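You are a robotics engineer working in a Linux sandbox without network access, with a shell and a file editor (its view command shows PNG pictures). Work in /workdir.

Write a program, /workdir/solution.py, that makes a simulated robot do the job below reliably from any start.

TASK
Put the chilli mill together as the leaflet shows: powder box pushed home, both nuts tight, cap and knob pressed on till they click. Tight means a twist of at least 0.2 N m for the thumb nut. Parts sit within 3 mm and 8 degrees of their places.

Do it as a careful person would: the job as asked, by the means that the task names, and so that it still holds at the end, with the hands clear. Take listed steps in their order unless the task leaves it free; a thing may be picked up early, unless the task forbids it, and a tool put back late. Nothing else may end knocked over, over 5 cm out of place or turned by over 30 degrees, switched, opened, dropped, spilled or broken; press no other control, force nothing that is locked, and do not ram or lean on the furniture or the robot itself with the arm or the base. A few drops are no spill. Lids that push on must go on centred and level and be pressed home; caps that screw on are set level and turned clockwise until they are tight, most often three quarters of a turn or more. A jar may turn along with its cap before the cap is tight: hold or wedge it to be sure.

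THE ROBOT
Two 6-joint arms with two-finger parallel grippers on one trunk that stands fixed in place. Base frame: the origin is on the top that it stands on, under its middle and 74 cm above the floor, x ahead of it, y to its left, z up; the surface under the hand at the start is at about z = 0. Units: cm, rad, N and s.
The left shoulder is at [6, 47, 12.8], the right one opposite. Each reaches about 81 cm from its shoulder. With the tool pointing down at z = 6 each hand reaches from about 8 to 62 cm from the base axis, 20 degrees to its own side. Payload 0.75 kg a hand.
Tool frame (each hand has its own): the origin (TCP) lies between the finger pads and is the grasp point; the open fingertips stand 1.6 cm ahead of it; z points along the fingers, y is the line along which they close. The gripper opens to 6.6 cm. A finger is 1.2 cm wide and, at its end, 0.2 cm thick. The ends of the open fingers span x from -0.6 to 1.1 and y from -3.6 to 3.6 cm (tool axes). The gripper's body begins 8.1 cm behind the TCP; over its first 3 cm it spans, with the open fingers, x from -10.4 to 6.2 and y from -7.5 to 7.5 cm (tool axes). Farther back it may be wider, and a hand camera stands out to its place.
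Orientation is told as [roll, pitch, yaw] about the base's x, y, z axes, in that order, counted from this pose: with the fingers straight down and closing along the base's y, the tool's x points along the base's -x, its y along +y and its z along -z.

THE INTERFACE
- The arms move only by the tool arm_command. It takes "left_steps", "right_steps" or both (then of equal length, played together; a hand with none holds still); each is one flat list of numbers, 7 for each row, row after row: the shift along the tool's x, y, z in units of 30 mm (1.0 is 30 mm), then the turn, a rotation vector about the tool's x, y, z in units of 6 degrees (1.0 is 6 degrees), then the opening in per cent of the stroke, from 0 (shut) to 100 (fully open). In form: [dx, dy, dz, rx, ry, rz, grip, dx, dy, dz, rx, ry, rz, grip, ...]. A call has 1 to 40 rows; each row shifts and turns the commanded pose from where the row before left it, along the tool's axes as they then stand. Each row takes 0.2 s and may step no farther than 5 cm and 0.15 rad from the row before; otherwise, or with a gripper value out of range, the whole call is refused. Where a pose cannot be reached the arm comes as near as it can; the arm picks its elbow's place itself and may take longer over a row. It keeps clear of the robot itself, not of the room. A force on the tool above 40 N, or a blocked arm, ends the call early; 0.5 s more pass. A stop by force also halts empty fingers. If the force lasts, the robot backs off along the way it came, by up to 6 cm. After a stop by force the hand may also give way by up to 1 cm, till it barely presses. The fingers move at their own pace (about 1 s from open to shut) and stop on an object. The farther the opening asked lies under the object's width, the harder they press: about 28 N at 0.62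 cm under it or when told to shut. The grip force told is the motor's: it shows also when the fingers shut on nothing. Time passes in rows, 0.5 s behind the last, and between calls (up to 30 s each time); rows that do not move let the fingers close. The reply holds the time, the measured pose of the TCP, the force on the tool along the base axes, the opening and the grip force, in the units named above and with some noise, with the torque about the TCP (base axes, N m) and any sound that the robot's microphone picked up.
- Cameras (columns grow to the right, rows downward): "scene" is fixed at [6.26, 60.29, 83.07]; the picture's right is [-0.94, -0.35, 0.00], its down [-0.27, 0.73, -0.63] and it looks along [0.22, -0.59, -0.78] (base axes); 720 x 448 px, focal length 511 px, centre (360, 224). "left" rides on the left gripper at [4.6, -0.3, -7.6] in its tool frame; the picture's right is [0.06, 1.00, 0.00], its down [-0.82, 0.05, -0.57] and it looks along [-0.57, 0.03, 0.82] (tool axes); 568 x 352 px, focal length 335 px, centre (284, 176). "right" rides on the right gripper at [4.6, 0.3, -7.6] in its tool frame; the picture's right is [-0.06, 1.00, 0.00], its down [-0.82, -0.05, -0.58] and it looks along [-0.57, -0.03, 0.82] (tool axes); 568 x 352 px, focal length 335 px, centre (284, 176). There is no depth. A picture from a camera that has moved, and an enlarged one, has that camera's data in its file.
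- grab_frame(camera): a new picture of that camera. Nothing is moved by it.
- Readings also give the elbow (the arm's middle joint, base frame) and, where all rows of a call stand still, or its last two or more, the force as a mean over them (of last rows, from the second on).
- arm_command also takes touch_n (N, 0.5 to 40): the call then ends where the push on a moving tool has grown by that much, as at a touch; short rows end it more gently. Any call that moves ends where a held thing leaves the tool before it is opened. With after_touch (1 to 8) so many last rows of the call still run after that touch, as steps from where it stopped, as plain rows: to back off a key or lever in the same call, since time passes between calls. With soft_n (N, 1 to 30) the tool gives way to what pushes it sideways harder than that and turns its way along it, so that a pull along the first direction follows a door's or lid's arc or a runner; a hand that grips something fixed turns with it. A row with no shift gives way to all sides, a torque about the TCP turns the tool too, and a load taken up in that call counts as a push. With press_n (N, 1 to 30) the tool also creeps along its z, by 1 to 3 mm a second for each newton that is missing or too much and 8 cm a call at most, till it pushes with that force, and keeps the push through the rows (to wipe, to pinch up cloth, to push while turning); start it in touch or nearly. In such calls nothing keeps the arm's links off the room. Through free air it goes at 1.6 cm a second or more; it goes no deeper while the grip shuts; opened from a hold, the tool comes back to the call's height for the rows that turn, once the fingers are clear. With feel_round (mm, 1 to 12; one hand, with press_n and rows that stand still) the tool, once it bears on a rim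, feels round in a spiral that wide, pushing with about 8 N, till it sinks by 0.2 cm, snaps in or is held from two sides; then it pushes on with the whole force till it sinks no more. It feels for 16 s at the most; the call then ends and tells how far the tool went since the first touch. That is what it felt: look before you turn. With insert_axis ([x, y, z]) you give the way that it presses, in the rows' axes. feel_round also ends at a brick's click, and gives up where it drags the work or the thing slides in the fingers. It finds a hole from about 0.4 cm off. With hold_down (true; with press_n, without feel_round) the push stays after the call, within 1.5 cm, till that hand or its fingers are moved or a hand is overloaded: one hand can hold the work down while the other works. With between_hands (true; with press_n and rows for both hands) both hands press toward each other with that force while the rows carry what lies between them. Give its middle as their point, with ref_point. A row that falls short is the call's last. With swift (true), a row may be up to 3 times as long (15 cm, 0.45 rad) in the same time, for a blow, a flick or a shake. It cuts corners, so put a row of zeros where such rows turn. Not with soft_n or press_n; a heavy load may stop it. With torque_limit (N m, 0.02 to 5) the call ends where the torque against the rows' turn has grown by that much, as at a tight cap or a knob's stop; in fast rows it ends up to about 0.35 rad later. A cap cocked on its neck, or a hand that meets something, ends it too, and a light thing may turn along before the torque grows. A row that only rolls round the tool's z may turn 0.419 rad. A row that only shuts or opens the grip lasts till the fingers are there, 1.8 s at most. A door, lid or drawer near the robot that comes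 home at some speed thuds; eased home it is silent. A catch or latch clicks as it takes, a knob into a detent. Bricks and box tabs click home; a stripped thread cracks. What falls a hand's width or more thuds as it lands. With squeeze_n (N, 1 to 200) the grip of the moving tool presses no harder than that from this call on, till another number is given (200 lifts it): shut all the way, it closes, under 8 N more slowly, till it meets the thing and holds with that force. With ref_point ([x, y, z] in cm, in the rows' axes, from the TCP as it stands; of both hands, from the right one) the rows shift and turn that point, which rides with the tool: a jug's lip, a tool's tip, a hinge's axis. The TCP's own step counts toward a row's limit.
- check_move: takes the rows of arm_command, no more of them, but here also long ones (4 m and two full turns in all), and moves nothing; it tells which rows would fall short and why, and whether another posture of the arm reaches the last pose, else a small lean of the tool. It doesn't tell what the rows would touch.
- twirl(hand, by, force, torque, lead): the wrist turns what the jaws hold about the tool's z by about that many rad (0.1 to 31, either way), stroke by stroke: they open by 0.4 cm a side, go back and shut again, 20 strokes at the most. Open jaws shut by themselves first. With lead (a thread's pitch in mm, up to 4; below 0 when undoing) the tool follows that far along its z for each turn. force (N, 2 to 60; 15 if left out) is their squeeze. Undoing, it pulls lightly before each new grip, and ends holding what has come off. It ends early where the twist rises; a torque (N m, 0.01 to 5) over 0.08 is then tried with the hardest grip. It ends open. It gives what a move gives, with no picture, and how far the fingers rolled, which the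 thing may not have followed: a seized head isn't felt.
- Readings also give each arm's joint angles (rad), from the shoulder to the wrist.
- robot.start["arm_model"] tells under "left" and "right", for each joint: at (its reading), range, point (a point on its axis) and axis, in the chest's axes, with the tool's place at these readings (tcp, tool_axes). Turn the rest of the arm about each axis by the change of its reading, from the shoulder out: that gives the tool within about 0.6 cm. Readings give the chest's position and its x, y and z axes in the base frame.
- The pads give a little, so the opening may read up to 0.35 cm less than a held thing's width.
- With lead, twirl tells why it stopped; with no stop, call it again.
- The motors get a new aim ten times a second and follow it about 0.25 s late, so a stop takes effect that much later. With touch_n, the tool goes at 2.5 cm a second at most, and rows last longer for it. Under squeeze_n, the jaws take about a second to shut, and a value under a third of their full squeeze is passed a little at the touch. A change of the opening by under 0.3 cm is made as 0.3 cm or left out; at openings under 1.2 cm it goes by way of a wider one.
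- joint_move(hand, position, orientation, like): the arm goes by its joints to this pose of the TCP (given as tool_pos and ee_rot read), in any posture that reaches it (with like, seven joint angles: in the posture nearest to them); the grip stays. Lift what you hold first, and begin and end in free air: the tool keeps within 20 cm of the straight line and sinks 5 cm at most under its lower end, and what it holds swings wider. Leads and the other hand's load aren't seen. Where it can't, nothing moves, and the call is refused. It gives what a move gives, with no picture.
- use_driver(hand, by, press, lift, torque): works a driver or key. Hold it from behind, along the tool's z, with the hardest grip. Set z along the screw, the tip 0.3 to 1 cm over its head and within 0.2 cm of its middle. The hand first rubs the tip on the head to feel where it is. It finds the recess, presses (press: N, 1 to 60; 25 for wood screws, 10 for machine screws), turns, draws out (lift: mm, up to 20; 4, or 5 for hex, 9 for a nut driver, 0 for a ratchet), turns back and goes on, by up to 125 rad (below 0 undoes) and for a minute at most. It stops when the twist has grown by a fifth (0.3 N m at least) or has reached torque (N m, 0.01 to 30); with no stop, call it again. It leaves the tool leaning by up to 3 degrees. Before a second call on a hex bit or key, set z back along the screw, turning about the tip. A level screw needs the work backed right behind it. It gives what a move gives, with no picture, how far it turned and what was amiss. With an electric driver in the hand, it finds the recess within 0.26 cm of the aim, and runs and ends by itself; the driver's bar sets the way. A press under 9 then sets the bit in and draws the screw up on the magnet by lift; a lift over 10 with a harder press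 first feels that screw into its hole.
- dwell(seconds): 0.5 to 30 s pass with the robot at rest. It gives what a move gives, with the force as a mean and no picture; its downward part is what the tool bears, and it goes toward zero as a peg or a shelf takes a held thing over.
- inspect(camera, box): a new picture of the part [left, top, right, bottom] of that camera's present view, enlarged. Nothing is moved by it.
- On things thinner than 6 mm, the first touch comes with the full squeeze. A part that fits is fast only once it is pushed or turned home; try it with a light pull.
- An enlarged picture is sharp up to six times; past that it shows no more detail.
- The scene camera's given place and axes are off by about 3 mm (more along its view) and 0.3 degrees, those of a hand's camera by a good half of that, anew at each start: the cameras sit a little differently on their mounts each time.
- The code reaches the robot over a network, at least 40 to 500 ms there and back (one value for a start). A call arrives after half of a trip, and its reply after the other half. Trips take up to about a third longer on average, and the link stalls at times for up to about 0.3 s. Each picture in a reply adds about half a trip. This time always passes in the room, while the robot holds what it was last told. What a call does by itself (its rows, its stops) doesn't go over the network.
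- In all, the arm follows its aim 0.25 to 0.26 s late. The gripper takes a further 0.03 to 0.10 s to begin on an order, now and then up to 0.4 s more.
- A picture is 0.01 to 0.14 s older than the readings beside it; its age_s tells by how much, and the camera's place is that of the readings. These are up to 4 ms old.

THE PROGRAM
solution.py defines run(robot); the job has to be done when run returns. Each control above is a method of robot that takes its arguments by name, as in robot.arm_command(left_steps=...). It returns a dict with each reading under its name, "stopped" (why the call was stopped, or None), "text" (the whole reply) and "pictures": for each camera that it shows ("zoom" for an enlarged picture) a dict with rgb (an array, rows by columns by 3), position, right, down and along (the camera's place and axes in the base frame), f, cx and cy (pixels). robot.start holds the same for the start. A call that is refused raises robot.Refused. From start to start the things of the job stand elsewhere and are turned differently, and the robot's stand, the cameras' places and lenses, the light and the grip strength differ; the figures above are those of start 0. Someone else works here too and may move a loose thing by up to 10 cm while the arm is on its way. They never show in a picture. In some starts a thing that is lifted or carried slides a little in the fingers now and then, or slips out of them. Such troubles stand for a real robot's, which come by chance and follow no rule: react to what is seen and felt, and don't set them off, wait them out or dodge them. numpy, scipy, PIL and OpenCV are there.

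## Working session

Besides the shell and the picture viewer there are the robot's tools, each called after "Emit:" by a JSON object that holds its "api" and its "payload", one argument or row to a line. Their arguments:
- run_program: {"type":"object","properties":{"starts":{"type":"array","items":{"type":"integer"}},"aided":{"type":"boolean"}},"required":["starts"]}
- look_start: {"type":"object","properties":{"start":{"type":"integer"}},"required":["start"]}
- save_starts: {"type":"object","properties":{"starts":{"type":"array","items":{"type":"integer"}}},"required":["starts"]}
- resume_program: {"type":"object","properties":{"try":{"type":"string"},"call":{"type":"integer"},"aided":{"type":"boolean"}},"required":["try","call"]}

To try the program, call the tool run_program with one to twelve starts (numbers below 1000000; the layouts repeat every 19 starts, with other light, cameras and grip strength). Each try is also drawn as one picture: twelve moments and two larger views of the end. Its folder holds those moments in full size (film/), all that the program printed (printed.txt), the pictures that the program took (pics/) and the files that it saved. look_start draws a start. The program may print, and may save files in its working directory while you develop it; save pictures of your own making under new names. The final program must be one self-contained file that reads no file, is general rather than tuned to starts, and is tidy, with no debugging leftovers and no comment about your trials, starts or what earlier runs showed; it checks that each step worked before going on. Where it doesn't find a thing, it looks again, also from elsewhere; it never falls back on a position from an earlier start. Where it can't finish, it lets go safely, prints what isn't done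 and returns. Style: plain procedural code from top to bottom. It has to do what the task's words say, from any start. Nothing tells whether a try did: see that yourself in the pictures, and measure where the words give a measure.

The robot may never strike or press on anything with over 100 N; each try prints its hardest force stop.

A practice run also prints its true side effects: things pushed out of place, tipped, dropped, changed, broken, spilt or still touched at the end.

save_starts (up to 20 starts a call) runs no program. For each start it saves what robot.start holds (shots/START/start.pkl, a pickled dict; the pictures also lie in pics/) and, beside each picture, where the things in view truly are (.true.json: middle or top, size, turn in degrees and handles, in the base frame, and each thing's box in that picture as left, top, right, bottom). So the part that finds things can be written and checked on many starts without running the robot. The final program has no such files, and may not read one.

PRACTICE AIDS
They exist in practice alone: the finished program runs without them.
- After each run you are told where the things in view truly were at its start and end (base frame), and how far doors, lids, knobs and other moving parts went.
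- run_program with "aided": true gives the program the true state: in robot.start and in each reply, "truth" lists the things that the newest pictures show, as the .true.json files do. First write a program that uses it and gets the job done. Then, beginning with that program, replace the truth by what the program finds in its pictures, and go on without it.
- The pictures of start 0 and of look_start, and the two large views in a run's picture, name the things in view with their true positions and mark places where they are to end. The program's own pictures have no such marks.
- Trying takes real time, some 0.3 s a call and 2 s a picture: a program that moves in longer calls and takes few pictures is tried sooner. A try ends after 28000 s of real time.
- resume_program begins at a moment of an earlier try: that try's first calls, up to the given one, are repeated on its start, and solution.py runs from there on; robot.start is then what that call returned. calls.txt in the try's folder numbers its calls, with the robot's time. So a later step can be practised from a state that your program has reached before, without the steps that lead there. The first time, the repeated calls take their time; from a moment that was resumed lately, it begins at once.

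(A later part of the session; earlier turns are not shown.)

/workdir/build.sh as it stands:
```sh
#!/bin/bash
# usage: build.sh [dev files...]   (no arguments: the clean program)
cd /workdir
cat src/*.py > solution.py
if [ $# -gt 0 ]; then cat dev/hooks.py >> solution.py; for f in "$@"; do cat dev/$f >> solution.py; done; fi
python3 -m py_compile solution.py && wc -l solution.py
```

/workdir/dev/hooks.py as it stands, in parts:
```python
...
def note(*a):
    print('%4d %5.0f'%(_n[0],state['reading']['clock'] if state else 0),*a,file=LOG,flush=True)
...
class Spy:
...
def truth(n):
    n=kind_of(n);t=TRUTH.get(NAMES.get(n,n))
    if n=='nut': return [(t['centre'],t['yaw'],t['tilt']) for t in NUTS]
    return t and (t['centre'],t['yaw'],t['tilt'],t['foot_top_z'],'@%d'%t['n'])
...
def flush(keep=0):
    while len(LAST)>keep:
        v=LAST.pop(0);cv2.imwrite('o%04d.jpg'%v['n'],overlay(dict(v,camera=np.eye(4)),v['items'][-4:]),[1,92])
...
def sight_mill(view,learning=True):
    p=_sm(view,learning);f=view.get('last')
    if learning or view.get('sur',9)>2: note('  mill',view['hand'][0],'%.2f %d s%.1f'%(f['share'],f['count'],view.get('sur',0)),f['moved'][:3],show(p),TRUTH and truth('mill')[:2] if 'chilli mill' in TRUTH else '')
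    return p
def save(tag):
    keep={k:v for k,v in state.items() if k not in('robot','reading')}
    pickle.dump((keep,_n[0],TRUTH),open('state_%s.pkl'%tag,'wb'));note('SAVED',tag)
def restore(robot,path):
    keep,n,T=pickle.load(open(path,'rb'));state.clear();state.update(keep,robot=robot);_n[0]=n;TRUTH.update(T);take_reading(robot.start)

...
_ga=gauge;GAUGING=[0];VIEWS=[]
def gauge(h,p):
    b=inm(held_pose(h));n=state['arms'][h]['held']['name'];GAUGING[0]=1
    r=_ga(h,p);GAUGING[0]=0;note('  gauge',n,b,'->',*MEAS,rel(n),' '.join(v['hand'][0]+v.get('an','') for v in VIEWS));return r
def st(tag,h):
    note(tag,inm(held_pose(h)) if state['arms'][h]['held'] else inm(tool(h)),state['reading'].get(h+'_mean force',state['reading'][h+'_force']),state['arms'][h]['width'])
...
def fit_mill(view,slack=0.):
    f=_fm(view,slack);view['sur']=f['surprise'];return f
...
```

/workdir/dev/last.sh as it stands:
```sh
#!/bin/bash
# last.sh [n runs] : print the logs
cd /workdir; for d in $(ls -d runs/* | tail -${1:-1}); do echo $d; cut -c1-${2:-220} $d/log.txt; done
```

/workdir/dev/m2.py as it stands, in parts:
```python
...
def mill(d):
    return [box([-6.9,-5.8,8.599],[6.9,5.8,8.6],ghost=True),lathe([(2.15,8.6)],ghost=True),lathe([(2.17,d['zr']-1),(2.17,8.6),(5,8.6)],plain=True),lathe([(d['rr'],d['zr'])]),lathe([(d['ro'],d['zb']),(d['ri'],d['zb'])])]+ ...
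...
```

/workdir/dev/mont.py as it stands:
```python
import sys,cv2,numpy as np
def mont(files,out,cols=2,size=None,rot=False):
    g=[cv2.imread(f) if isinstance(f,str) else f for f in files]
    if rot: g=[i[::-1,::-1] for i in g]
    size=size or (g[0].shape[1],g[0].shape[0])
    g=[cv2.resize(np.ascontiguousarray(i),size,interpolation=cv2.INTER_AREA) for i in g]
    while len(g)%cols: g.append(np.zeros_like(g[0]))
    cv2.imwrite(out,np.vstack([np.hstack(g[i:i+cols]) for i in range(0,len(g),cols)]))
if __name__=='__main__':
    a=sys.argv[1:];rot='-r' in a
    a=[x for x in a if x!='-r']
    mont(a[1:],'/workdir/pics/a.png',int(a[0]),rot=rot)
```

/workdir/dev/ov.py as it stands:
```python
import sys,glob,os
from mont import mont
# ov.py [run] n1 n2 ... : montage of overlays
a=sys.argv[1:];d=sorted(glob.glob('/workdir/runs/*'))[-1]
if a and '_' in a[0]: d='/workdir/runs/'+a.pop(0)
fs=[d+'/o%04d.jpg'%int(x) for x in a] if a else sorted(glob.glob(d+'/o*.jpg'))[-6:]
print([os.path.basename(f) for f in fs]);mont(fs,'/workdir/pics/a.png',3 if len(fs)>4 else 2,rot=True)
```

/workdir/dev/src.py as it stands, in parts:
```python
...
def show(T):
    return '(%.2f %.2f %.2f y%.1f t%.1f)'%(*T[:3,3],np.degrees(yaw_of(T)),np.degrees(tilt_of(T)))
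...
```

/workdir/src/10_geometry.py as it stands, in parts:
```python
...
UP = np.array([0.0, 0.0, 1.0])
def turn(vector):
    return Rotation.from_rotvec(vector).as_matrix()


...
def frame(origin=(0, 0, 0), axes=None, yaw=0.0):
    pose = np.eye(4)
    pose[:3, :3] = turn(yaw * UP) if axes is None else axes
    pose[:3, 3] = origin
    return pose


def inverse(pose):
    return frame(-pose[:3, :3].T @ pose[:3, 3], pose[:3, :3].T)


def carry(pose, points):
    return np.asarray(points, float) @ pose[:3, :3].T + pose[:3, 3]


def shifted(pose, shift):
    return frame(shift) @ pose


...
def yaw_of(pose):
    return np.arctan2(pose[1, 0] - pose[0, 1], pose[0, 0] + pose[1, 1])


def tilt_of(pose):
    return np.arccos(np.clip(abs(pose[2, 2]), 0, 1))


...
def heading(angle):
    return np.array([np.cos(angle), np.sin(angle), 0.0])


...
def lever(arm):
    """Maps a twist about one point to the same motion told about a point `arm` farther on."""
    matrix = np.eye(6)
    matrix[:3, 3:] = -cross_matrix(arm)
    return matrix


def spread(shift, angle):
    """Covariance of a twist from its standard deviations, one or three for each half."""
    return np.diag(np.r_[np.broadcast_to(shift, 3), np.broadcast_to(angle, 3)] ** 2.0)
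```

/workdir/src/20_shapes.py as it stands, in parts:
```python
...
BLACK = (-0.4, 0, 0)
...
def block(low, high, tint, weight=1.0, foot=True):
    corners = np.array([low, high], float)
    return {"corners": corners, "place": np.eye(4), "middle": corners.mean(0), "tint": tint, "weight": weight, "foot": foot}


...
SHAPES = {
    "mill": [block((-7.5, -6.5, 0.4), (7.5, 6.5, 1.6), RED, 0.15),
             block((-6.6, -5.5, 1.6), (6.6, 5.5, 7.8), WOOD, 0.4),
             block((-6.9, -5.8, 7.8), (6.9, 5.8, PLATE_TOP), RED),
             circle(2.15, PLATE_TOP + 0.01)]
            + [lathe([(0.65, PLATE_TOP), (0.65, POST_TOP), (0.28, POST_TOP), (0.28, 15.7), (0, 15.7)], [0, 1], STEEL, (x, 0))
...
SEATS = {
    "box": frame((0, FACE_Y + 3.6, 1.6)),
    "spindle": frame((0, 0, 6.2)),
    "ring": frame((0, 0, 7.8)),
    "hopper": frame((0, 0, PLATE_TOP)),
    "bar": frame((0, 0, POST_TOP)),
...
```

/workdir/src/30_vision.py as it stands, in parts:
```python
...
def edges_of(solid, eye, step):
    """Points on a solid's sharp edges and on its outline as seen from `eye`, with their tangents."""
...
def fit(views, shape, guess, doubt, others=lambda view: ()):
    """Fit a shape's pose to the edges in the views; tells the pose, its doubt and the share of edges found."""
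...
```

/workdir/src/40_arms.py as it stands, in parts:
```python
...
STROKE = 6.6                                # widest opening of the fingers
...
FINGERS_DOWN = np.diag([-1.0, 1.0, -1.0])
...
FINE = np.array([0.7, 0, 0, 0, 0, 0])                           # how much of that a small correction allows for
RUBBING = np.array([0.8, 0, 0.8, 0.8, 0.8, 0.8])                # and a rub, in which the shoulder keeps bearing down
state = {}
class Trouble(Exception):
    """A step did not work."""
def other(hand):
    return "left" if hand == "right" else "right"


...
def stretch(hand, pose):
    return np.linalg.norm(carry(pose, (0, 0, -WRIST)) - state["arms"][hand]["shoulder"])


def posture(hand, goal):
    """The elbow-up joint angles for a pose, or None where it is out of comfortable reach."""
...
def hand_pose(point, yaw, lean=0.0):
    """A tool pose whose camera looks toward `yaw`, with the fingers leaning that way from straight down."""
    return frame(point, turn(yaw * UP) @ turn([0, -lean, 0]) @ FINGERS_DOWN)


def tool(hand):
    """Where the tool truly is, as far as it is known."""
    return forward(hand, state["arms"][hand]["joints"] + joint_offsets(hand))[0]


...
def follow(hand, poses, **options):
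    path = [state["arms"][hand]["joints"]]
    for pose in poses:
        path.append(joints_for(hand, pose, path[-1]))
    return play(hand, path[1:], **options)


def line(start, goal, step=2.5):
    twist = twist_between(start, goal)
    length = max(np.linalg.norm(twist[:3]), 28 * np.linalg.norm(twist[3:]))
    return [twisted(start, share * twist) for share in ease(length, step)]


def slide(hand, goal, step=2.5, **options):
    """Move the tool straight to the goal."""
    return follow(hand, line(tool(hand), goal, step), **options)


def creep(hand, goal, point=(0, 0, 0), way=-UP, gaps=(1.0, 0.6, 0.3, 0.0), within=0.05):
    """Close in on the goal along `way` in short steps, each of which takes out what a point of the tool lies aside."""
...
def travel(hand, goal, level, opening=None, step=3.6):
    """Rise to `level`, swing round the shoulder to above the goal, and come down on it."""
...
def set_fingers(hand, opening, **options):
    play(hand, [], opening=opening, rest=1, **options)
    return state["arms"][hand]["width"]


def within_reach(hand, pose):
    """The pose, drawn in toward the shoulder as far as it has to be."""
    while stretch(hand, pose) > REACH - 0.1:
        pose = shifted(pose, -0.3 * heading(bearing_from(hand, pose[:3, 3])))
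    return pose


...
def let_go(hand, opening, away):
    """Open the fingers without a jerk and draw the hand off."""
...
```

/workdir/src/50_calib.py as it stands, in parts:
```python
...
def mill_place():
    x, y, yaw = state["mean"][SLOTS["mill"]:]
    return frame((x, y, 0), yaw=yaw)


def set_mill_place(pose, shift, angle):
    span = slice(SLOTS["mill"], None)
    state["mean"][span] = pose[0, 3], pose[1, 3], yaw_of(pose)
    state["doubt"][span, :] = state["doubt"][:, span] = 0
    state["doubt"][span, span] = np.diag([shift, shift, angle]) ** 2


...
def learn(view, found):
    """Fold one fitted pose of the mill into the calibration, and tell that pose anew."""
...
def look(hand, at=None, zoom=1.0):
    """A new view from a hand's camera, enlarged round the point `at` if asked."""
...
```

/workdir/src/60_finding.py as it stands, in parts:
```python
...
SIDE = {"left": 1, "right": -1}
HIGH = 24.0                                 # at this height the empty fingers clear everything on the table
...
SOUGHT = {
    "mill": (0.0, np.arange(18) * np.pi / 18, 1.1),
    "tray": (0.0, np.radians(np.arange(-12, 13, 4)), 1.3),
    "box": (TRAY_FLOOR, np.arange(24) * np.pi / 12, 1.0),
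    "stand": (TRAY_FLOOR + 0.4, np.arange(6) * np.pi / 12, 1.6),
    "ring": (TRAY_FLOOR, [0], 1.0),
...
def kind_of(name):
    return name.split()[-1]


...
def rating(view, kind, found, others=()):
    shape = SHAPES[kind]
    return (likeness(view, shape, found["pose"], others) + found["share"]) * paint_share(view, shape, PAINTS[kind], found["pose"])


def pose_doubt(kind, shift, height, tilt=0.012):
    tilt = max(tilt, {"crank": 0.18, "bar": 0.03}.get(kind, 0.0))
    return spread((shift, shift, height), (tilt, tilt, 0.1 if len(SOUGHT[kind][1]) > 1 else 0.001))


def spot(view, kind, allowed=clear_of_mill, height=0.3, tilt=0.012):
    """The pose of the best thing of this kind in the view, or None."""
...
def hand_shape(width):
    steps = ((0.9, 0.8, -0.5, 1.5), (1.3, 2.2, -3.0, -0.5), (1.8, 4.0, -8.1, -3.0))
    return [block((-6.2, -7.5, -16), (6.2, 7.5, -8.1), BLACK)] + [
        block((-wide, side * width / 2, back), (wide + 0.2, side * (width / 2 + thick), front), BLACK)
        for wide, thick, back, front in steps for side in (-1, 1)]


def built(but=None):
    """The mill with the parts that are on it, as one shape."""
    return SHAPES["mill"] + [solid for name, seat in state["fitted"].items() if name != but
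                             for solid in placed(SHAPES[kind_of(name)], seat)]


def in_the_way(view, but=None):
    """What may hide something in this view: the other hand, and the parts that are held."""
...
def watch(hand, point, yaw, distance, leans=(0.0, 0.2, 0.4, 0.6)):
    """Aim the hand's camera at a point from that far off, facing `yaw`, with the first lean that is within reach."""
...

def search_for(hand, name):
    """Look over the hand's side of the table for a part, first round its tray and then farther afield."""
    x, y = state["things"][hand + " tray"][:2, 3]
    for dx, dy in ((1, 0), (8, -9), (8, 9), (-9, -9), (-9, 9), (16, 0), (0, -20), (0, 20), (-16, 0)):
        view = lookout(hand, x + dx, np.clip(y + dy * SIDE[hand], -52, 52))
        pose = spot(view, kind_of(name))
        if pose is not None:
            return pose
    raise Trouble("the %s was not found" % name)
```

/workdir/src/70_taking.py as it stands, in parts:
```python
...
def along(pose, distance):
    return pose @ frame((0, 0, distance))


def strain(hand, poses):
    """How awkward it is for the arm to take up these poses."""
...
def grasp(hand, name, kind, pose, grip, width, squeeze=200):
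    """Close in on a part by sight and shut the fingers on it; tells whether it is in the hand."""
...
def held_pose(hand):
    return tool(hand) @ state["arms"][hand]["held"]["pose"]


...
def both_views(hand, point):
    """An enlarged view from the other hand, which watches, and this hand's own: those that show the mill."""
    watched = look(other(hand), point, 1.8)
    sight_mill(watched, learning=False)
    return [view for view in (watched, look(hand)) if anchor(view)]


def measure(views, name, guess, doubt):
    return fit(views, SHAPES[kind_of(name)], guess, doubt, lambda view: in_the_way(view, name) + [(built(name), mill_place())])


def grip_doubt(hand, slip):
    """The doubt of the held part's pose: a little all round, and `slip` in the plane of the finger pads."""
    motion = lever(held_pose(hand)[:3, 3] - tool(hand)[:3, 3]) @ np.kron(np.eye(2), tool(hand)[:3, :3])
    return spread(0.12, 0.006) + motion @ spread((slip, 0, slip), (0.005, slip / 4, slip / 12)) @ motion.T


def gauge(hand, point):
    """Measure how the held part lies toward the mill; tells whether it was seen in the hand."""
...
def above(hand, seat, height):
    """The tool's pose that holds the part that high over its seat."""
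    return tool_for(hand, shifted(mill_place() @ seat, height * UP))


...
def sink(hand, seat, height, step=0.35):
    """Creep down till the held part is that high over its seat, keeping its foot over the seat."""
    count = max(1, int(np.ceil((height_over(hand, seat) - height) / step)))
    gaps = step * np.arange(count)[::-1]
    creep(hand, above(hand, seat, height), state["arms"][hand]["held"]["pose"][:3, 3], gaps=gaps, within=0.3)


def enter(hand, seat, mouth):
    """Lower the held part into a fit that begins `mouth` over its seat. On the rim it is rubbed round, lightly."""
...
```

```bash
cd /workdir; dev/last.sh 1 200 | sed 's/err \[[^]]*\] \[[^]]*\]//'
```

```text
runs/026_start29
 134   171 (38.51 26.92 0.80 y85.3 t0.1) ([38.2, 26.9, 7.5], -93.0, 0, [0.8, 14.2], '@134')
 134   171 0.2609799586541752 3 2
 146   183 True 0.81 (38.49 26.88 0.66 y86.3 t0.4) ([38.2, 26.9, 7.5], -94.0, 0, [0.8, 14.2], '@146')
 148   187 True
 149   187   mill r 0.82 154 s0.5 [-0.08 -0.18 -0.08] (18.62 3.09 -0.06 y166.5 t0.1) ([18.5, 2.8, 7.9], 167.0)
 152   192   mill l 0.83 48 s1.0 [-0.02 -0.18  0.  ] (18.60 3.00 0.00 y166.5 t0.1) ([18.5, 2.8, 7.9], 167.0)
 152   192 SAVED a
 154   192   gauge spindle (0.05 0.02 10.34 y-90.4 t0.7) -> 0.69/93 (0.05 -0.03 10.55 y-90.4 t0.9) 0.70/93 (0.05 -0.03 10.56 y-90.6 t1.0) REL [0.19 0.04] y89 t1 z[10.4, 23.9] r0.77/230 l0.82/50
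 159   196   gauge spindle (-0.11 0.01 8.92 y-89.9 t0.3) -> 0.67/88 (-0.16 0.04 8.91 y-89.9 t0.5) 0.67/88 (-0.16 0.04 8.91 y-89.8 t0.5) REL [-0.12  0.07] y90 t0 z[8.8, 22.2] r0.78/230 l0.89/61
 160   198       . (-0.09 -0.03 8.62 y-89.9 t0.4)  [0.1, -3.0, 3.7]
 161   199       . (-0.04 -0.02 8.25 y-89.9 t0.4)  [1.7, -2.7, 2.2]
 162   200       . (0.03 0.02 7.96 y-90.1 t0.4)  [1.0, -3.1, 2.2]
 163   201       . (0.01 0.03 7.80 y-89.7 t0.3)  [1.0, -1.0, 2.5]
 164   205       . (0.07 0.13 7.22 y-90.0 t0.3)  [-4.2, 11.5, -4.8]
 164   205 ENTER (0, 0) True
 166   205   gauge spindle (0.07 0.13 7.22 y-90.0 t0.3) -> 0.46/64 (0.00 0.11 7.22 y-90.0 t0.4) 0.41/51 (0.50 0.05 6.75 y-89.8 t4.2) REL [0.05 0.22] y90 t1 z[7.1, 20.6] r0.78/232 l0.92/61
 171   209   gauge spindle (0.15 -0.02 8.88 y-89.8 t0.6) -> 0.57/79 (0.11 -0.03 8.88 y-89.8 t0.7) 0.54/76 (0.10 -0.03 8.89 y-89.3 t0.7) REL [0.07 0.12] y90 t1 z[8.7, 22.2] r0.76/225 l0.84/61
 172   212       . (0.15 -0.01 8.59 y-89.8 t0.1)  [3.2, -12.4, 1.8]
 173   212       . (0.10 0.02 8.36 y-89.8 t0.3)  [3.6, -13.0, 1.7]
 174   213       . (0.10 0.06 7.99 y-89.7 t0.3)  [3.6, -11.2, 1.6]
 175   214       . (0.12 -0.02 7.86 y-90.0 t0.3)  [2.4, -8.9, 1.6]
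 176   218       . (0.23 0.05 7.64 y-89.9 t0.4)  [1.3, -1.5, -1.9]
 177   222       . (0.26 0.27 8.01 y-90.1 t0.6)  [-1.7, 6.2, -4.7]
 178   226       . (0.16 0.34 8.00 y-90.0 t0.9)  [-3.6, 9.5, -4.0]
 179   230       . (0.04 0.11 7.46 y-90.0 t0.2)  [-4.7, 12.0, -5.1]
 179   230 ENTER (0.15, 0) True
 181   230   gauge spindle (0.04 0.11 7.46 y-90.0 t0.2) -> 0.47/62 (0.01 0.09 7.47 y-90.0 t0.3) 0.42/53 (0.99 0.14 6.72 y-88.7 t8.1) REL [0.05 0.22] y87 t1 z[7.3, 20.8] r0.78/233 l0.90/61
 187   236   gauge spindle (0.09 0.12 8.66 y-90.1 t0.3) -> 0.55/77 (0.07 0.09 8.58 y-90.1 t0.3) 0.56/79 (0.06 0.10 8.60 y-90.0 t0.2) REL [0.05 0.22] y87 t1 z[8.5, 21.9] r0.78/228 l0.92/63
 188   238       . (0.05 0.15 8.51 y-90.1 t0.2)  [3.5, -8.7, 1.3]
 189   238       . (0.00 0.31 8.08 y-90.0 t0.3)  [3.5, -9.6, 2.6]
 190   239       . (0.07 0.08 7.63 y-90.0 t0.2)  [4.3, -11.3, 3.1]
 191   240       . (0.02 0.05 7.57 y-90.0 t0.1)  [2.6, -10.3, 1.1]
 191   240 ENTER (0, 0.15) True
 193   240   gauge spindle (0.02 0.05 7.57 y-90.0 t0.1) -> 0.55/76 (0.02 0.06 7.59 y-89.9 t0.1) 0.42/51 (1.06 0.10 6.67 y-89.3 t9.2) REL [0.07 0.12] y87 t1 z[7.4, 20.9] r0.78/231 l0.92/67
 199   246   gauge spindle (-0.24 -0.16 8.88 y-89.6 t0.2) -> 0.54/75 (-0.28 -0.14 8.83 y-89.7 t0.4) 0.55/76 (-0.28 -0.13 8.83 y-89.4 t0.4) REL [-0.29 -0.07] y87 t0 z[8.7, 22.1] r0.77/228 l0.87/54
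 200   248       . (-0.16 -0.10 8.84 y-89.8 t0.4)  [2.8, -8.4, 0.1]
 201   249       . (-0.08 -0.13 8.40 y-89.9 t0.5)  [3.5, -10.9, 2.2]
 202   250       . (-0.10 -0.07 8.08 y-90.0 t0.5)  [4.2, -10.6, 1.9]
 203   250       . (-0.26 -0.25 7.81 y-90.1 t0.4)  [3.6, -10.6, 4.3]
 204   252       . (-0.19 -0.21 7.82 y-90.1 t0.4)  [1.5, -5.6, 1.5]
 205   255       . (-0.09 -0.03 7.84 y-89.9 t0.7)  [-2.2, 7.6, -3.9]
 206   259       . (-0.25 -0.03 7.82 y-89.8 t0.6)  [-3.1, 8.7, -4.6]
 207   263       . (-0.22 -0.06 7.78 y-90.1 t0.4)  [-3.4, 10.4, -2.2]
 208   267       . (0.03 0.10 7.18 y-90.1 t0.5)  [-4.6, 11.1, -3.9]
 208   267 ENTER (-0.15, -0.15) True
 210   267   gauge spindle (0.03 0.10 7.18 y-90.1 t0.5) -> 0.50/71 (-0.01 0.09 7.29 y-90.2 t0.7) 0.41/54 (0.45 0.09 6.85 y-89.5 t4.4) REL [-0.04  0.19] y82 t2 z[7.2, 20.6] r0.78/232 l0.93/62
 217   274   gauge spindle (-0.02 -0.18 9.10 y-89.9 t0.1) -> 0.61/88 (-0.03 -0.17 9.11 y-89.9 t0.3) 0.61/88 (-0.03 -0.17 9.11 y-89.4 t0.3) REL [ 0.02 -0.1 ] y82 t1 z[9.0, 22.4] r0.76/224 l0.89/57
 218   276       . (0.03 -0.24 8.83 y-89.8 t0.3)  [4.2, -11.9, 3.1]
 219   276       . (0.02 -0.17 8.83 y-89.8 t0.3)  [2.9, -10.0, 1.5]
 220   277       . (0.04 -0.12 8.44 y-89.8 t0.3)  [3.2, -11.0, 1.3]
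 221   278       . (0.04 -0.24 7.84 y-89.8 t0.2)  [2.8, -11.4, 2.0]
 222   279       . (-0.02 -0.20 7.82 y-89.7 t0.5)  [2.7, -10.4, 5.7]
 223   283       . (-0.00 -0.19 7.83 y-90.5 t0.7)  [-2.8, 6.2, -4.8]
 224   287       . (-0.03 -0.00 8.08 y-89.8 t0.7)  [-2.9, 6.3, -2.7]
 225   291       . (-0.00 -0.01 7.31 y-89.9 t0.2)  [-3.5, 10.8, -5.9]
 225   291 ENTER (0, -0.2) True
 227   291   gauge spindle (-0.00 -0.01 7.31 y-89.9 t0.2) -> 0.52/72 (-0.03 0.01 7.28 y-90.0 t0.2) 0.41/53 (0.49 0.02 6.80 y-89.7 t4.4) REL [-0.02  0.1 ] y80 t0 z[7.2, 20.6] r0.77/229 l0.95/67
```

```bash
cd /workdir; cat > dev/t1.py <<'E'
def choose(h,P,grips,seats,heights):
    ch=[(strain(h,[P@g,along(P@g,-5)]+[shifted(mill_place()@s@g,z*UP) for z in heights]),g,s) for g in grips for s in seats(g)]
    c,g,s=min(ch,key=lambda c:c[0]);note('strain',c,show(P@g),show(s@g));return g,s
def facing(seat,g,yaws):
    own=np.arctan2(-g[0,1],g[1,1]);return [seat@frame(yaw=y-own) for y in yaws]
def finish(h,name,seat,p,mouth,rest,opening,away):
    gauge(h,p);sink(h,seat,mouth+1.0,.6);gauge(h,p);TRACE[0]=1
    note('ENTER',enter(h,seat,mouth))
    here=shifted(seat,np.r_[(inverse(mill_place())@held_pose(h))[:2,3]-seat[:2,3],0])
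    follow(h,line(tool(h),above(h,here,rest),.4),allow=FINE);st('down',h)
    TRACE[0]=0;let_go(h,opening,away)
    state['fitted'][name]=seat
    f=measure(both_views(h,p),name,mill_place()@seat,spread(.15,.015));state['fitted'][name]=inverse(mill_place())@f['pose']
    save(name)
def run(robot):
    robot=Spy(robot);restore(robot,'/workdir/runs/026_start29/state_a.pkl')
    try:
        h='left';p=carry(mill_place(),(0,0,11))
        finish(h,'spindle',state['seat'],p,1.6,-.1,3.5,7*UP)
        P=search_for(h,'ring');note(show(P),truth('ring'))
        g,seat=choose(h,P,[hand_pose((0,0,2.6),y,.7)@frame((-.1,0,-.1)) for y in np.arange(12)*np.pi/6],lambda g:facing(SEATS['ring'],g,[np.pi/2]),(0,13))
        ok=grasp(h,'ring','ring',P,g,4.2);note(ok,state['arms'][h]['width'],show(held_pose(h)),truth('ring'))
        slide(h,shifted(tool(h),4*UP),1)
        v=look(h);f=fit([v],SHAPES['ring'],held_pose(h),grip_doubt(h,.3));note(show(held_pose(h)),show(f['pose']),f['share'],truth('ring'))
        travel(h,above(h,seat,13.5),24);set_mill_place(mill_place(),.5,.03);sight_mill(look('right'));sight_mill(look(h));save('a')
        slide(h,above(h,seat,4),1.5)
        finish(h,'ring',seat,p,.8,.1,5.0,-6*tool(h)[:3,2])
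    except Exception: note(traceback.format_exc())
    flush()
E
./build.sh t1.py; sed -i "s/cut -c1-\${2:-220} \$d\/log.txt/sed 's,err \\\\[[^]]*\\\\] \\\\[[^]]*\\\\],,' \$d\/log.txt | cut -c1-\${2:-220}/" dev/last.sh; cat dev/last.sh
```

```text
1431 solution.py
#!/bin/bash
# last.sh [n runs] : print the logs
cd /workdir; for d in $(ls -d runs/* | tail -${1:-1}); do echo $d; sed 's,err \[[^]]*\] \[[^]]*\],,' $d/log.txt | cut -c1-${2:-220}; done
```

Emit:
{"api": "resume_program", "payload": {
  "try": "026_start29",
  "call": 152,
  "aided": true
}}

```text
start 29: the program ran to its end; ended at 221 s after 22 calls; force stops 0; side effects: none; picture: runs/027_start29/film.png
truly, at the start (base frame, cm): chilli mill middle [31.2, 9.6, 7.9], turned -27.0 degrees; powder box middle [24.2, 30.3, 2.4], turned -93.0 degrees; burr spindle middle [38.2, 26.9, 7.5], turned -93.0 degrees; ring burr middle [24.1, 42.3, 1.5], turned -93.0 degrees; brass hopper middle [36.5, 40.0, 2.8], turned -93.0 degrees; red bridge bar middle [40.0, -16.0, 1.6], turned -90.0 degrees; white spacer middle [24.0, -24.0, 1.4], turned -90.0 degrees; black crank middle [40.4, -34.4, 1.8], turned 171.0 degrees; thumb nut middle [24.0, -11.0, 1.1], turned -90.0 degrees; thumb nut middle [24.0, -17.5, 1.1], turned -90.0 degrees; domed cap middle [24.0, -30.0, 1.4], turned -90.0 degrees; wooden crank knob middle [33.5, -29.0, 2.2], turned -90.0 degrees; crank tray middle [31.5, -21.0, 0.7], turned -90.0 degrees; leaflet middle [58.6, 8.0, 13.3], turned -91.0 degrees; burr tray middle [30.8, 37.4, 1.2], turned -93.0 degrees
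truly, at the end (base frame, cm): chilli mill middle [18.5, 2.8, 7.9], turned 167.0 degrees; powder box middle [19.0, 4.8, 3.5], turned 167.0 degrees; burr spindle middle [18.5, 2.7, 12.8], turned -104.0 degrees; ring burr middle [22.3, 36.5, 1.5], turned -90.0 degrees; brass hopper middle [36.5, 40.0, 2.8], turned -93.0 degrees; red bridge bar middle [40.0, -16.0, 1.6], turned -90.0 degrees; white spacer middle [24.0, -24.0, 1.4], turned -90.0 degrees; black crank middle [40.4, -34.4, 1.8], turned 171.0 degrees; thumb nut middle [24.0, -11.0, 1.1], turned -90.0 degrees; thumb nut middle [24.0, -17.5, 1.1], turned -90.0 degrees; wooden crank knob middle [33.5, -29.0, 2.2], turned -90.0 degrees; burr tray middle [30.8, 37.4, 1.2], turned -93.0 degrees; crank tray middle [31.5, -21.0, 0.7], turned -90.0 degrees
```

```bash
cd /workdir; dev/last.sh 1 200; cd dev; sed -i 's/\[-6:\]/[-9:]/' ov.py; python3 ov.py
```

```text
runs/027_start29
 154   192   gauge spindle (0.06 0.00 10.31 y-90.4 t0.6) -> 0.71/95 (0.04 -0.04 10.53 y-90.5 t0.9) 0.73/98 (0.02 -0.04 10.56 y-90.7 t1.1) REL [0.19 0.04] y89 t1 z[10.4, 23.9] r0.77/229 l0.85/51
 159   196   gauge spindle (-0.09 -0.00 8.86 y-90.0 t0.2) -> 0.67/88 (-0.14 0.00 8.88 y-90.0 t0.5) 0.66/86 (-0.14 0.00 8.88 y-89.8 t0.5) REL [-0.12  0.07] y89 t0 z[8.7, 22.2] r0.78/230 l0.87/60
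 160   198       . (-0.09 -0.02 8.57 y-90.0 t0.5)  [0.6, -3.0, 2.3]
 161   199       . (-0.05 -0.01 8.29 y-90.1 t0.4)  [1.2, -2.3, 2.7]
 162   200       . (-0.01 0.01 8.03 y-90.1 t0.5)  [1.6, -2.6, 2.3]
 163   201       . (0.14 -0.00 7.67 y-89.9 t0.2)  [-1.1, -0.3, 2.1]
 164   205       . (0.10 0.05 7.25 y-90.1 t0.4)  [-3.1, 10.4, -4.4]
 164   205 ENTER True
 165   206       . (0.02 0.13 6.36 y-89.9 t0.1)  [-0.3, -2.4, 3.3]
 165   206 down (0.02 0.13 6.36 y-89.9 t0.1) [-0.3, -2.4, 3.3] 0.81
 170   211   meas spindle (0.00 0.00 6.20 y-90.0 t0.0) -> 0.73/123 (0.01 0.02 6.21 y-90.1 t0.1) REL [-0.02  0.1 ] y89 t0 z[6.1, 19.5] r0.79/318 l0.76/133
 170   211 SAVED spindle
 172   216 (24.41 42.52 0.21 y0.0 t0.1) ([24.1, 42.3, 1.5], -93.0, 0, [0.4, 2.5], '@172')
 172   216 strain 2.058870731799804 <24.41 42.51 2.95 y-90.0 t40.1> <0.00 0.01 10.54 y90.0 t40.1>
 174   220 Traceback (most recent call last):
  File "solution.py", line 1424, in run
    ok=grasp(h,'ring','ring',P,g,4.2);note(ok,state['arms'][h]['width'],show(held_pose(h)),truth('ring'))
                                                                             ~~~~~~~~~^^^
  File "solution.py", line 1240, in held_pose
    return tool(hand) @ state["arms"][hand]["held"]["pose"]
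                        ~~~~~~~~~~~~~~~~~~~~~~~~~~~^^^^^^^^
TypeError: 'NoneType' object is not subscriptable

['o0153.jpg', 'o0154.jpg', 'o0158.jpg', 'o0159.jpg', 'o0169.jpg', 'o0170.jpg', 'o0172.jpg', 'o0174.jpg']
```

```bash
cd /workdir; cat > src/70_taking.py <<'E'
# ---------------------------------------------------------------- taking parts

ALL_ROUND = np.arange(16) * np.pi / 8
ACROSS = (0.0, np.pi)                       # facing along the posts, square to the view of the hand that watches
PAD = frame((-0.2, 0, 0))                   # the pads' middle lies a little to the side of the TCP


def upright_grips(height, yaws=ALL_ROUND):
    return [hand_pose((0, 0, height), yaw) @ PAD for yaw in yaws]


# For each part: the hand that fits it, the tool's possible poses on it, its width there, the ways that the tool
# may face at the mill, and the height over its seat at which it is brought in.
PARTS = {
    "box": {"hand": "left", "grips": [hand_pose((-1.9 * np.cos(yaw), -3.7, 3.0), yaw) for yaw in ACROSS], "width": 1.0},
    "spindle": {"hand": "left", "grips": upright_grips(9.6, ALL_ROUND[::4]), "width": 0.9, "facings": ACROSS, "over": 4.2},
    "ring": {"hand": "left", "grips": [hand_pose((0, 0, 2.6), yaw, 0.7) @ frame((-0.1, 0, -0.1)) for yaw in ALL_ROUND],
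             "width": 4.2, "facings": (np.pi / 2,), "over": 13.3},
    "hopper": {"hand": "left", "width": 0.25, "facings": (0.0,), "over": 12.3,
               "grips": [frame(yaw=yaw) @ frame((0, -4.15, 4.8), turn([0.27, 0, 0]) @ FINGERS_DOWN) @ PAD for yaw in ALL_ROUND]},
    "bar": {"hand": "right", "grips": upright_grips(1.1, ACROSS), "width": 2.4, "facings": ACROSS, "over": 6.7},
    "nut": {"hand": "right", "grips": [hand_pose((0, 0, 1.9), yaw) for yaw in ALL_ROUND], "width": 2.6,
            "facings": ACROSS, "over": 2.8},
    "spacer": {"hand": "right", "grips": upright_grips(1.9), "width": 1.9, "facings": ACROSS, "over": 6.0},
    "crank": {"hand": "right", "grips": upright_grips(1.7, ACROSS), "width": 2.0, "facings": ACROSS, "over": 4.0},
    "cap": {"hand": "right", "grips": upright_grips(1.8), "width": 1.8, "facings": ACROSS, "over": 2.5},
    "knob": {"hand": "right", "grips": upright_grips(2.9), "width": 2.65, "facings": ACROSS, "over": 4.0},
}


def along(pose, distance):
    return pose @ frame((0, 0, distance))


def held_pose(hand):
    return tool(hand) @ state["arms"][hand]["held"]["pose"]


def tool_for(hand, pose):
    """Where the tool has to be for the held part to have this pose."""
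    return pose @ inverse(state["arms"][hand]["held"]["pose"])


def sought_as(name):
    return "stand" if name == "spindle" else kind_of(name)


def strain(hand, poses):
    """How awkward it is for the arm to take up these poses."""
    cost = 0.0
    for pose in poses:
        joints = posture(hand, pose)
        if joints is None:
            return np.inf
        cost += max(0, stretch(hand, pose) - 54) ** 2 / 10 + 0.3 * joints[3] ** 2 + 0.1 * joints[5] ** 2
    return cost


def surface(shape, pose):
    return carry(pose, np.vstack([edges_of(solid, eye, 0.6)[0] for solid in shape for eye in ((90, 0, 0), (0, 90, 0))]))


def neighbours(hand, name, view, pose):
    """Points on what stands round a part: the mill, the tray's rim and the other loose parts in the view."""
    points = [surface(built(), mill_place()), surface(SHAPES["tray"], state["things"][hand + " tray"])]
    loose = {sought_as(part) for part in SEATS if part not in state["fitted"] and part != name
             and PARTS[kind_of(part)]["hand"] == hand}
    for kind in sorted(loose):
        near = spot(view, kind, lambda spots: np.abs(np.linalg.norm((spots - pose[:3, 3])[:, :2], axis=1) - 9) < 7)
        if near is not None:
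            points.append(surface(SHAPES[kind], near))
    return np.vstack(points)


def crowding(pose, opening, points):
    """How badly the hand at this pose comes too near the points."""
    points = carry(inverse(pose), points)
    gap = min(np.maximum(solid["corners"].min(0) - points, points - solid["corners"].max(0)).max(1).min()
              for solid in hand_shape(opening))
    return 10 * max(0, 1.0 - gap) ** 2


def seats_for(name, grip):
    """The turns of the part's seat at which the tool, in this grip, faces as it may."""
    facings = PARTS[kind_of(name)].get("facings")
    own = np.arctan2(-grip[0, 1], grip[1, 1])
    return [frame(SEATS[name][:3, 3], yaw=yaw - own) for yaw in facings] if facings else [SEATS[name]]


def best_grip(hand, name, pose, points):
    """The grip and the turn of the seat that suit the arm best, both where the part lies and at the mill."""
    part, choices = PARTS[kind_of(name)], []
    for grip in part["grips"]:
        here = strain(hand, [pose @ grip, shifted(pose @ grip, 3 * UP)])
        here += crowding(pose @ grip, part["width"] + 1.6, points) + crowding(along(pose @ grip, -3.5), STROKE, points)
        for seat in seats_for(name, grip):
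            there = mill_place() @ seat @ grip
            choices.append((here + strain(hand, [there, shifted(there, part.get("over", 2) * UP)]), grip, seat))
    cost, grip, seat = min(choices, key=lambda choice: choice[0])
    if cost == np.inf:
        raise Trouble("the %s lies out of reach" % name)
    return grip, seat


def seen_at(view, kind, guess, shift, height):
    """The part's pose if the view shows it near the guess, else None."""
    found = fit([view], SHAPES[kind], guess, pose_doubt(kind, shift, height))
    return found["pose"] if rating(view, kind, found) > 0.8 * SOUGHT[kind][2] else None


def holds(hand, name):
    return -0.4 < state["arms"][hand]["width"] - PARTS[kind_of(name)]["width"] < 0.25


def grasp(hand, name, pose, grip):
    """Close in on a part by sight and shut the fingers on it; tells whether it is in the hand."""
    kind, opening = sought_as(name), PARTS[kind_of(name)]["width"] + 1.6
    travel(hand, within_reach(hand, along(pose @ grip, -7)), HIGH - 4, opening=STROKE)
    pose = seen_at(look(hand), kind, pose, 0.6, 0.3)
    if pose is None:
        return False
    slide(hand, along(pose @ grip, -3.5))
    pose = seen_at(look(hand), kind, pose, 0.25, 0.25)
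    if pose is None:
        return False
    set_fingers(hand, opening)
    creep(hand, pose @ grip, way=(pose @ grip)[:3, 2], gaps=(2.2, 1.3, 0.6, 0.25, 0.0))
    set_fingers(hand, 0, squeeze_n=200)
    if holds(hand, name):
        state["arms"][hand]["held"] = {"name": name, "pose": inverse(grip)}
        slide(hand, within_reach(hand, shifted(tool(hand), 3.5 * UP)), step=0.9)
        if holds(hand, name):
            return True
    let_go(hand, opening, -5 * tool(hand)[:3, 2])
    return False


def take(hand, name):
    """Find a part and pick it up; tells its seat, turned to suit the grip."""
    for _ in range(5):
        view, pose = search_for(hand, sought_as(name))
        grip, seat = best_grip(hand, name, pose, neighbours(hand, name, view, pose))
        if grasp(hand, name, pose, grip):
            return seat
    raise Trouble("the %s could not be picked up" % name)


E
cat > src/75_fitting.py <<'E'
# ---------------------------------------------------------------- bringing a held part to its seat

def watch_mill(hand, point):
    """Set this hand's camera on a point of the mill, from its own side, while the other hand works there."""
    state["watched"] = np.array(point, float)
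    facing = yaw_of(mill_place()) + SIDE[hand] * np.pi / 2
    leans = (0.3, 0.4, 0.5) if point[2] < 8 else (0.6, 0.5, 0.7, 0.4)
    if not any(watch(hand, carry(mill_place(), point), facing + swing, 31, leans) for swing in (0, 0.3, -0.3)):
        raise Trouble("the %s hand cannot watch the mill" % hand)
    set_mill_place(mill_place(), 0.5, 0.03)
    if sight_mill(look(hand)) is None:
        raise Trouble("the mill is not to be seen")


def anchor(view):
    """Set the view's camera so that it shows the mill just where that is taken to be, if it shows enough of it."""
    found = fit_mill(view)
    if found["share"] < 0.45 or found["count"] < 25:
        return False
    view["camera"] = mill_place() @ inverse(found["pose"]) @ view["camera"]
    return True


def both_views(hand):
    """An enlarged view from the other hand, which watches, and this hand's own: those that show the mill."""
    watched = look(other(hand), carry(mill_place(), state["watched"]), 1.8)
    sight_mill(watched, learning=False)
    return [view for view in (watched, look(hand)) if anchor(view)]


def measure(views, name, guess, doubt):
    return fit(views, SHAPES[kind_of(name)], guess, doubt, lambda view: in_the_way(view, name) + [(built(name), mill_place())])


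def grip_doubt(hand, slip):
    """The doubt of the held part's pose: a little all round, and `slip` in the plane of the finger pads."""
    motion = lever(held_pose(hand)[:3, 3] - tool(hand)[:3, 3]) @ np.kron(np.eye(2), tool(hand)[:3, :3])
    return spread(0.12, 0.006) + motion @ spread((slip, 0, slip), (0.005, slip / 4, slip / 12)) @ motion.T


def gauge(hand):
    """Measure how the held part lies toward the mill; tells whether it was seen in the hand."""
    held, views = state["arms"][hand]["held"], both_views(hand)
    firm, slipped = (measure(views, held["name"], held_pose(hand), grip_doubt(hand, slip)) for slip in (0.04, 0.4))
    found = slipped if slipped["share"] > firm["share"] + 0.08 else firm
    if found["share"] > 0.4:
        held["pose"] = inverse(tool(hand)) @ found["pose"]
    return found["share"] > 0.4


def above(hand, seat, height):
    """The tool's pose that holds the part that high over its seat."""
    return tool_for(hand, shifted(mill_place() @ seat, height * UP))


def height_over(hand, seat):
    return held_pose(hand)[2, 3] - seat[2, 3]


def bring(hand, name, seat):
    """Carry the held part in from the hand's own side, to hang over its seat."""
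    hover = above(hand, seat, PARTS[kind_of(name)]["over"])
    travel(hand, shifted(hover, -8 * SIDE[hand] * mill_place()[:3, 1]), hover[2, 3])
    slide(hand, hover, step=2.0)
    view = look(hand)
    found = fit_mill(view)
    if found["share"] > 0.55 and found["count"] > 25:
        learn(view, found)


def sink(hand, seat, height, step=0.35):
    """Creep down till the held part is that high over its seat, keeping its foot over the seat."""
    count = max(1, int(np.ceil((height_over(hand, seat) - height) / step)))
    gaps = step * np.arange(count)[::-1]
    creep(hand, above(hand, seat, height), state["arms"][hand]["held"]["pose"][:3, 3], gaps=gaps, within=0.3)


def enter(hand, seat, mouth):
    """Lower the held part into a fit that begins `mouth` over its seat. On the rim it is rubbed round, lightly."""
    sink(hand, seat, mouth + 0.15)
    follow(hand, [above(hand, seat, mouth - depth) for depth in (0.1, 0.35)], allow=FINE, rest=1)
    follow(hand, [above(hand, seat, mouth - 0.35)], allow=FINE, rest=1)
    for radius in (0.07, 0.13, 0.19, 0.25):
        if height_over(hand, seat) < mouth - 0.2:
            break
        ring = [shifted(seat, radius * heading(angle)) for angle in np.linspace(0, 2.5 * np.pi, 16)]
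        follow(hand, [above(hand, place, mouth - 0.35) for place in ring], allow=RUBBING, rest=1)
    return height_over(hand, seat) < mouth - 0.2


def lower(hand, seat, height):
    """Go straight down from where the fit has taken the part, till it is that high over its seat."""
    goal = shifted(tool(hand), (height - height_over(hand, seat)) * UP)
    follow(hand, line(tool(hand), goal, 0.4), allow=FINE)
    follow(hand, [goal], allow=FINE, rest=1)


def seated(hand, name, seat):
    """Look whether the part lies at its seat, and note where it is."""
    found = measure(both_views(hand), name, mill_place() @ seat, spread(0.2, 0.025))
    pose = inverse(mill_place()) @ found["pose"]
    state["fitted"][name] = pose
    return found["share"] > 0.4 and np.linalg.norm(pose[:3, 3] - seat[:3, 3]) < 0.25 and tilt_of(pose) < 0.08


E
python3 - <<'E'
p='/workdir/src/60_finding.py';s=open(p).read()
s=s.replace('''def search_for(hand, name):
    """Look over the hand's side of the table for a part, first round its tray and then farther afield."""''','''def search_for(hand, kind):
    """Look over the hand's side of the table for a part, first round its tray; tells the view and the part's pose."""''')
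s=s.replace('''        pose = spot(view, kind_of(name))
        if pose is not None:
            return pose
    raise Trouble("the %s was not found" % name)''','''        pose = spot(view, kind)
        if pose is not None:
            return view, pose
    raise Trouble("the %s was not found" % kind)''')
s=s.replace("block((-6.2, -7.5, -16), (6.2, 7.5, -8.1), BLACK)","block((-10.4, -7.5, -16), (6.2, 7.5, -8.1), BLACK)")
open(p,'w').write(s)
p='/workdir/dev/hooks.py';s=open(p).read()
s=s.replace("def gauge(h,p):","def gauge(h):").replace("_ga(h,p)","_ga(h)")
s+='''_bg=best_grip
def best_grip(h,name,P,pts):
    g,s=_bg(h,name,P,pts);note('  grip',name,show(P),truth(name),show(P@g),show(s@g),'crowd %.1f'%crowding(P@g,PARTS[kind_of(name)]['width']+1.6,pts));return g,s
_sa=seen_at
def seen_at(v,k,g,a,b):
    P=_sa(v,k,g,a,b);note('    seen',k,show(v['last']['pose']),'%.2f'%rating(v,k,v['last']),'' if P is not None else 'NOT THERE');return P
_gr=grasp
def grasp(h,name,P,g):
    r=_gr(h,name,P,g);note('  grasp',name,r,state['arms'][h]['width']);return r
_en=enter
def enter(h,seat,mouth,*a,**k):
    n=_n[0];r=_en(h,seat,mouth,*a,**k);st('  enter %.2f %s in %d calls'%(mouth,r,_n[0]-n),h);return r
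_lo=lower
def lower(h,*a):
    _lo(h,*a);st('  lowered',h)
'''
open(p,'w').write(s)
E
cat > dev/t1.py <<'E'
def put(h,name,near,mouths,rest,opening,away):
    seat=take(h,name);bring(h,name,seat);state['seat']=seat;save(name+'0')
    slide(h,above(h,seat,near),1.5);gauge(h)
    sink(h,seat,mouths[0]+1.0,.6);gauge(h)
    for m in mouths: enter(h,seat,m)
    lower(h,seat,rest)
    let_go(h,opening,away*tool(h)[:3,2]);note('SEATED',seated(h,name,seat));save(name)
def run(robot):
    robot=Spy(robot);restore(robot,'/workdir/runs/027_start29/state_spindle.pkl')
    try:
        h='left';watch_mill('right',(0,0,11))
        put(h,'ring',3.5,[.8],.1,5.0,-6)
        put(h,'hopper',4.5,[1.3],-.05,1.4,-8)
    except Exception: note(traceback.format_exc())
    flush()
E
./build.sh t1.py
```

```text
1571 solution.py
```

Emit:
{"api": "resume_program", "payload": {
  "try": "027_start29",
  "call": 170,
  "aided": true
}}

```text
start 29: the program ran to its end; ended at 330 s after 97 calls; force stops 0; side effects: none; picture: runs/028_start29/film.png
truly, at the start (base frame, cm): chilli mill middle [31.2, 9.6, 7.9], turned -27.0 degrees; powder box middle [24.2, 30.3, 2.4], turned -93.0 degrees; burr spindle middle [38.2, 26.9, 7.5], turned -93.0 degrees; ring burr middle [24.1, 42.3, 1.5], turned -93.0 degrees; brass hopper middle [36.5, 40.0, 2.8], turned -93.0 degrees; red bridge bar middle [40.0, -16.0, 1.6], turned -90.0 degrees; white spacer middle [24.0, -24.0, 1.4], turned -90.0 degrees; black crank middle [40.4, -34.4, 1.8], turned 171.0 degrees; thumb nut middle [24.0, -11.0, 1.1], turned -90.0 degrees; thumb nut middle [24.0, -17.5, 1.1], turned -90.0 degrees; domed cap middle [24.0, -30.0, 1.4], turned -90.0 degrees; wooden crank knob middle [33.5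, -29.0, 2.2], turned -90.0 degrees; crank tray middle [31.5, -21.0, 0.7], turned -90.0 degrees; leaflet middle [58.6, 8.0, 13.3], turned -91.0 degrees; burr tray middle [30.8, 37.4, 1.2], turned -93.0 degrees
truly, at the end (base frame, cm): chilli mill middle [18.5, 2.8, 7.9], turned 167.0 degrees; powder box middle [19.0, 4.8, 3.5], turned 167.0 degrees; burr spindle middle [18.5, 2.8, 12.8], turned -104.0 degrees; ring burr middle [18.5, 2.7, 8.8], turned 121.0 degrees; brass hopper middle [18.4, 2.7, 10.9], turned 120.0 degrees; red bridge bar middle [40.0, -16.0, 1.6], turned -90.0 degrees; white spacer middle [24.0, -24.0, 1.4], turned -90.0 degrees; black crank middle [40.4, -34.4, 1.8], turned 171.0 degrees; thumb nut middle [24.0, -11.0, 1.1], turned -90.0 degrees; thumb nut middle [24.0, -17.5, 1.1], turned -90.0 degrees; domed cap middle [24.0, -30.0, 1.4], turned -90.0 degrees; wooden crank knob middle [33.5, -29.0, 2.2], turned -90.0 degrees; crank tray middle [31.5, -21.0, 0.7], turned -90.0 degrees; burr tray middle [30.8, 37.4, 1.2], turned -93.0 degrees; leaflet middle [58.6, 8.0, 13.3], turned -91.0 degrees
```

```bash
cd /workdir; dev/last.sh 1 200; cd dev; python3 ov.py
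```

```text
runs/028_start29
 172   212   mill r 0.79 191 s0.5 [ 0.   -0.04 -0.11] (18.61 3.02 -0.09 y166.4 t0.1) ([18.5, 2.8, 7.9], 167.0)
 174   216   grip ring (24.39 42.53 0.20 y0.0 t0.0) ([24.1, 42.3, 1.5], -93.0, 0, [0.4, 2.5], '@174') <24.39 42.54 2.94 y67.5 t40.1> <0.00 0.01 10.54 y90.0 t40.1> crowd 0.0
 176   221     seen ring (23.62 39.83 0.22 y-0.0 t0.2) 1.41 
 178   222     seen ring (23.70 39.70 0.28 y-0.0 t0.3) 0.21 NOT THERE
 178   222   grasp ring False 6.61
 180   227   grip ring (22.37 36.06 0.36 y-0.0 t0.1) ([22.1, 35.8, 1.5], -90.0, 0, [0.4, 2.5], '@180') <22.37 36.06 3.10 y45.0 t40.2> <-0.00 0.01 10.54 y90.0 t40.1> crowd 0.0
 182   231     seen ring (22.59 36.27 0.30 y-0.0 t0.6) 2.01 
 184   233     seen ring (22.57 36.21 0.37 y-0.0 t0.6) 1.92 
 196   244   grasp ring True 4.0
 199   253 SAVED ring0
 202   255   gauge ring (0.09 0.35 11.46 y44.7 t0.3) -> 0.61/94 (0.03 -0.18 11.73 y44.7 t0.5) 0.74/113 (0.02 -0.21 11.80 y44.8 t1.7) REL [ 0.04 -0.19] y-46 t1 z[11.6, 13.8] r0.74/267 l0.71/178
 209   261   gauge ring (-0.14 0.05 9.54 y44.8 t0.2) -> 0.68/105 (-0.11 0.01 9.47 y44.9 t1.2) 0.69/107 (-0.11 0.00 9.46 y45.1 t1.4) REL [-0.1  -0.02] y-45 t1 z[9.3, 11.5] r0.74/252 l0.64/124
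 216   271   enter 0.80 True in 7 calls (-0.00 0.23 8.06 y45.2 t0.1) [-2.0, 3.1, 2.4] 4.0
 218   273   lowered (0.00 0.28 8.05 y45.0 t0.3) [0.1, 1.1, 5.3] 4.0
 223   277   meas ring (0.00 0.00 7.80 y45.0 t0.0) -> 0.65/72 (-0.00 0.06 7.78 y45.0 t0.6) REL [-0.02  0.1 ] y-45 t0 z[7.7, 9.8] r0.72/278 l0.59/159
 223   277 SEATED True
 223   277 SAVED ring
 225   283   grip hopper (36.79 40.17 0.28 y-0.0 t0.3) ([36.5, 40.0, 2.8], -93.0, 0, [0.4, 5.2], '@225') <34.02 37.09 5.09 y-45.1 t15.3> <0.20 -4.15 13.40 y-0.0 t15.5> crowd 0.0
 227   287     seen hopper (36.80 40.15 0.41 y-0.0 t0.2) 1.65 
 229   288     seen hopper (36.82 40.14 0.42 y-0.0 t0.1) 1.71 
 241   299   grasp hopper True 0.34
 244   307 SAVED hopper0
 247   310   gauge hopper (-0.06 0.12 13.28 y44.6 t0.3) -> 0.69/149 (-0.13 -0.20 13.39 y44.6 t1.0) 0.77/167 (-0.13 -0.21 13.40 y44.8 t1.3) REL [-0.1  -0.02] y-47 t1 z[13.1, 18.2] r0.74/293 l0.70/126
 255   316   gauge hopper (-0.05 -0.01 10.94 y45.0 t0.2) -> 0.75/159 (-0.03 0.01 10.91 y45.0 t0.1) 0.73/156 (-0.05 0.01 10.91 y45.0 t0.1) REL [-0.02  0.1 ] y-47 t0 z[10.7, 15.6] r0.69/251 l0.76/112
 260   322   enter 1.30 True in 5 calls (-0.04 0.01 9.31 y44.9 t0.2) [0.5, -2.4, 2.3] 0.34
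 262   324   lowered (0.04 0.09 8.67 y44.8 t0.3) [0.0, 1.2, 7.3] 0.34
 267   329   meas hopper (0.00 0.00 8.60 y45.0 t0.0) -> 0.70/140 (0.03 0.02 8.58 y45.0 t0.1) REL [0.07 0.12] y-47 t0 z[8.5, 13.3] r0.59/253 l0.62/160
 267   329 SEATED True
 267   329 SAVED hopper
['o0227.jpg', 'o0229.jpg', 'o0244.jpg', 'o0246.jpg', 'o0247.jpg', 'o0254.jpg', 'o0255.jpg', 'o0266.jpg', 'o0267.jpg']
```

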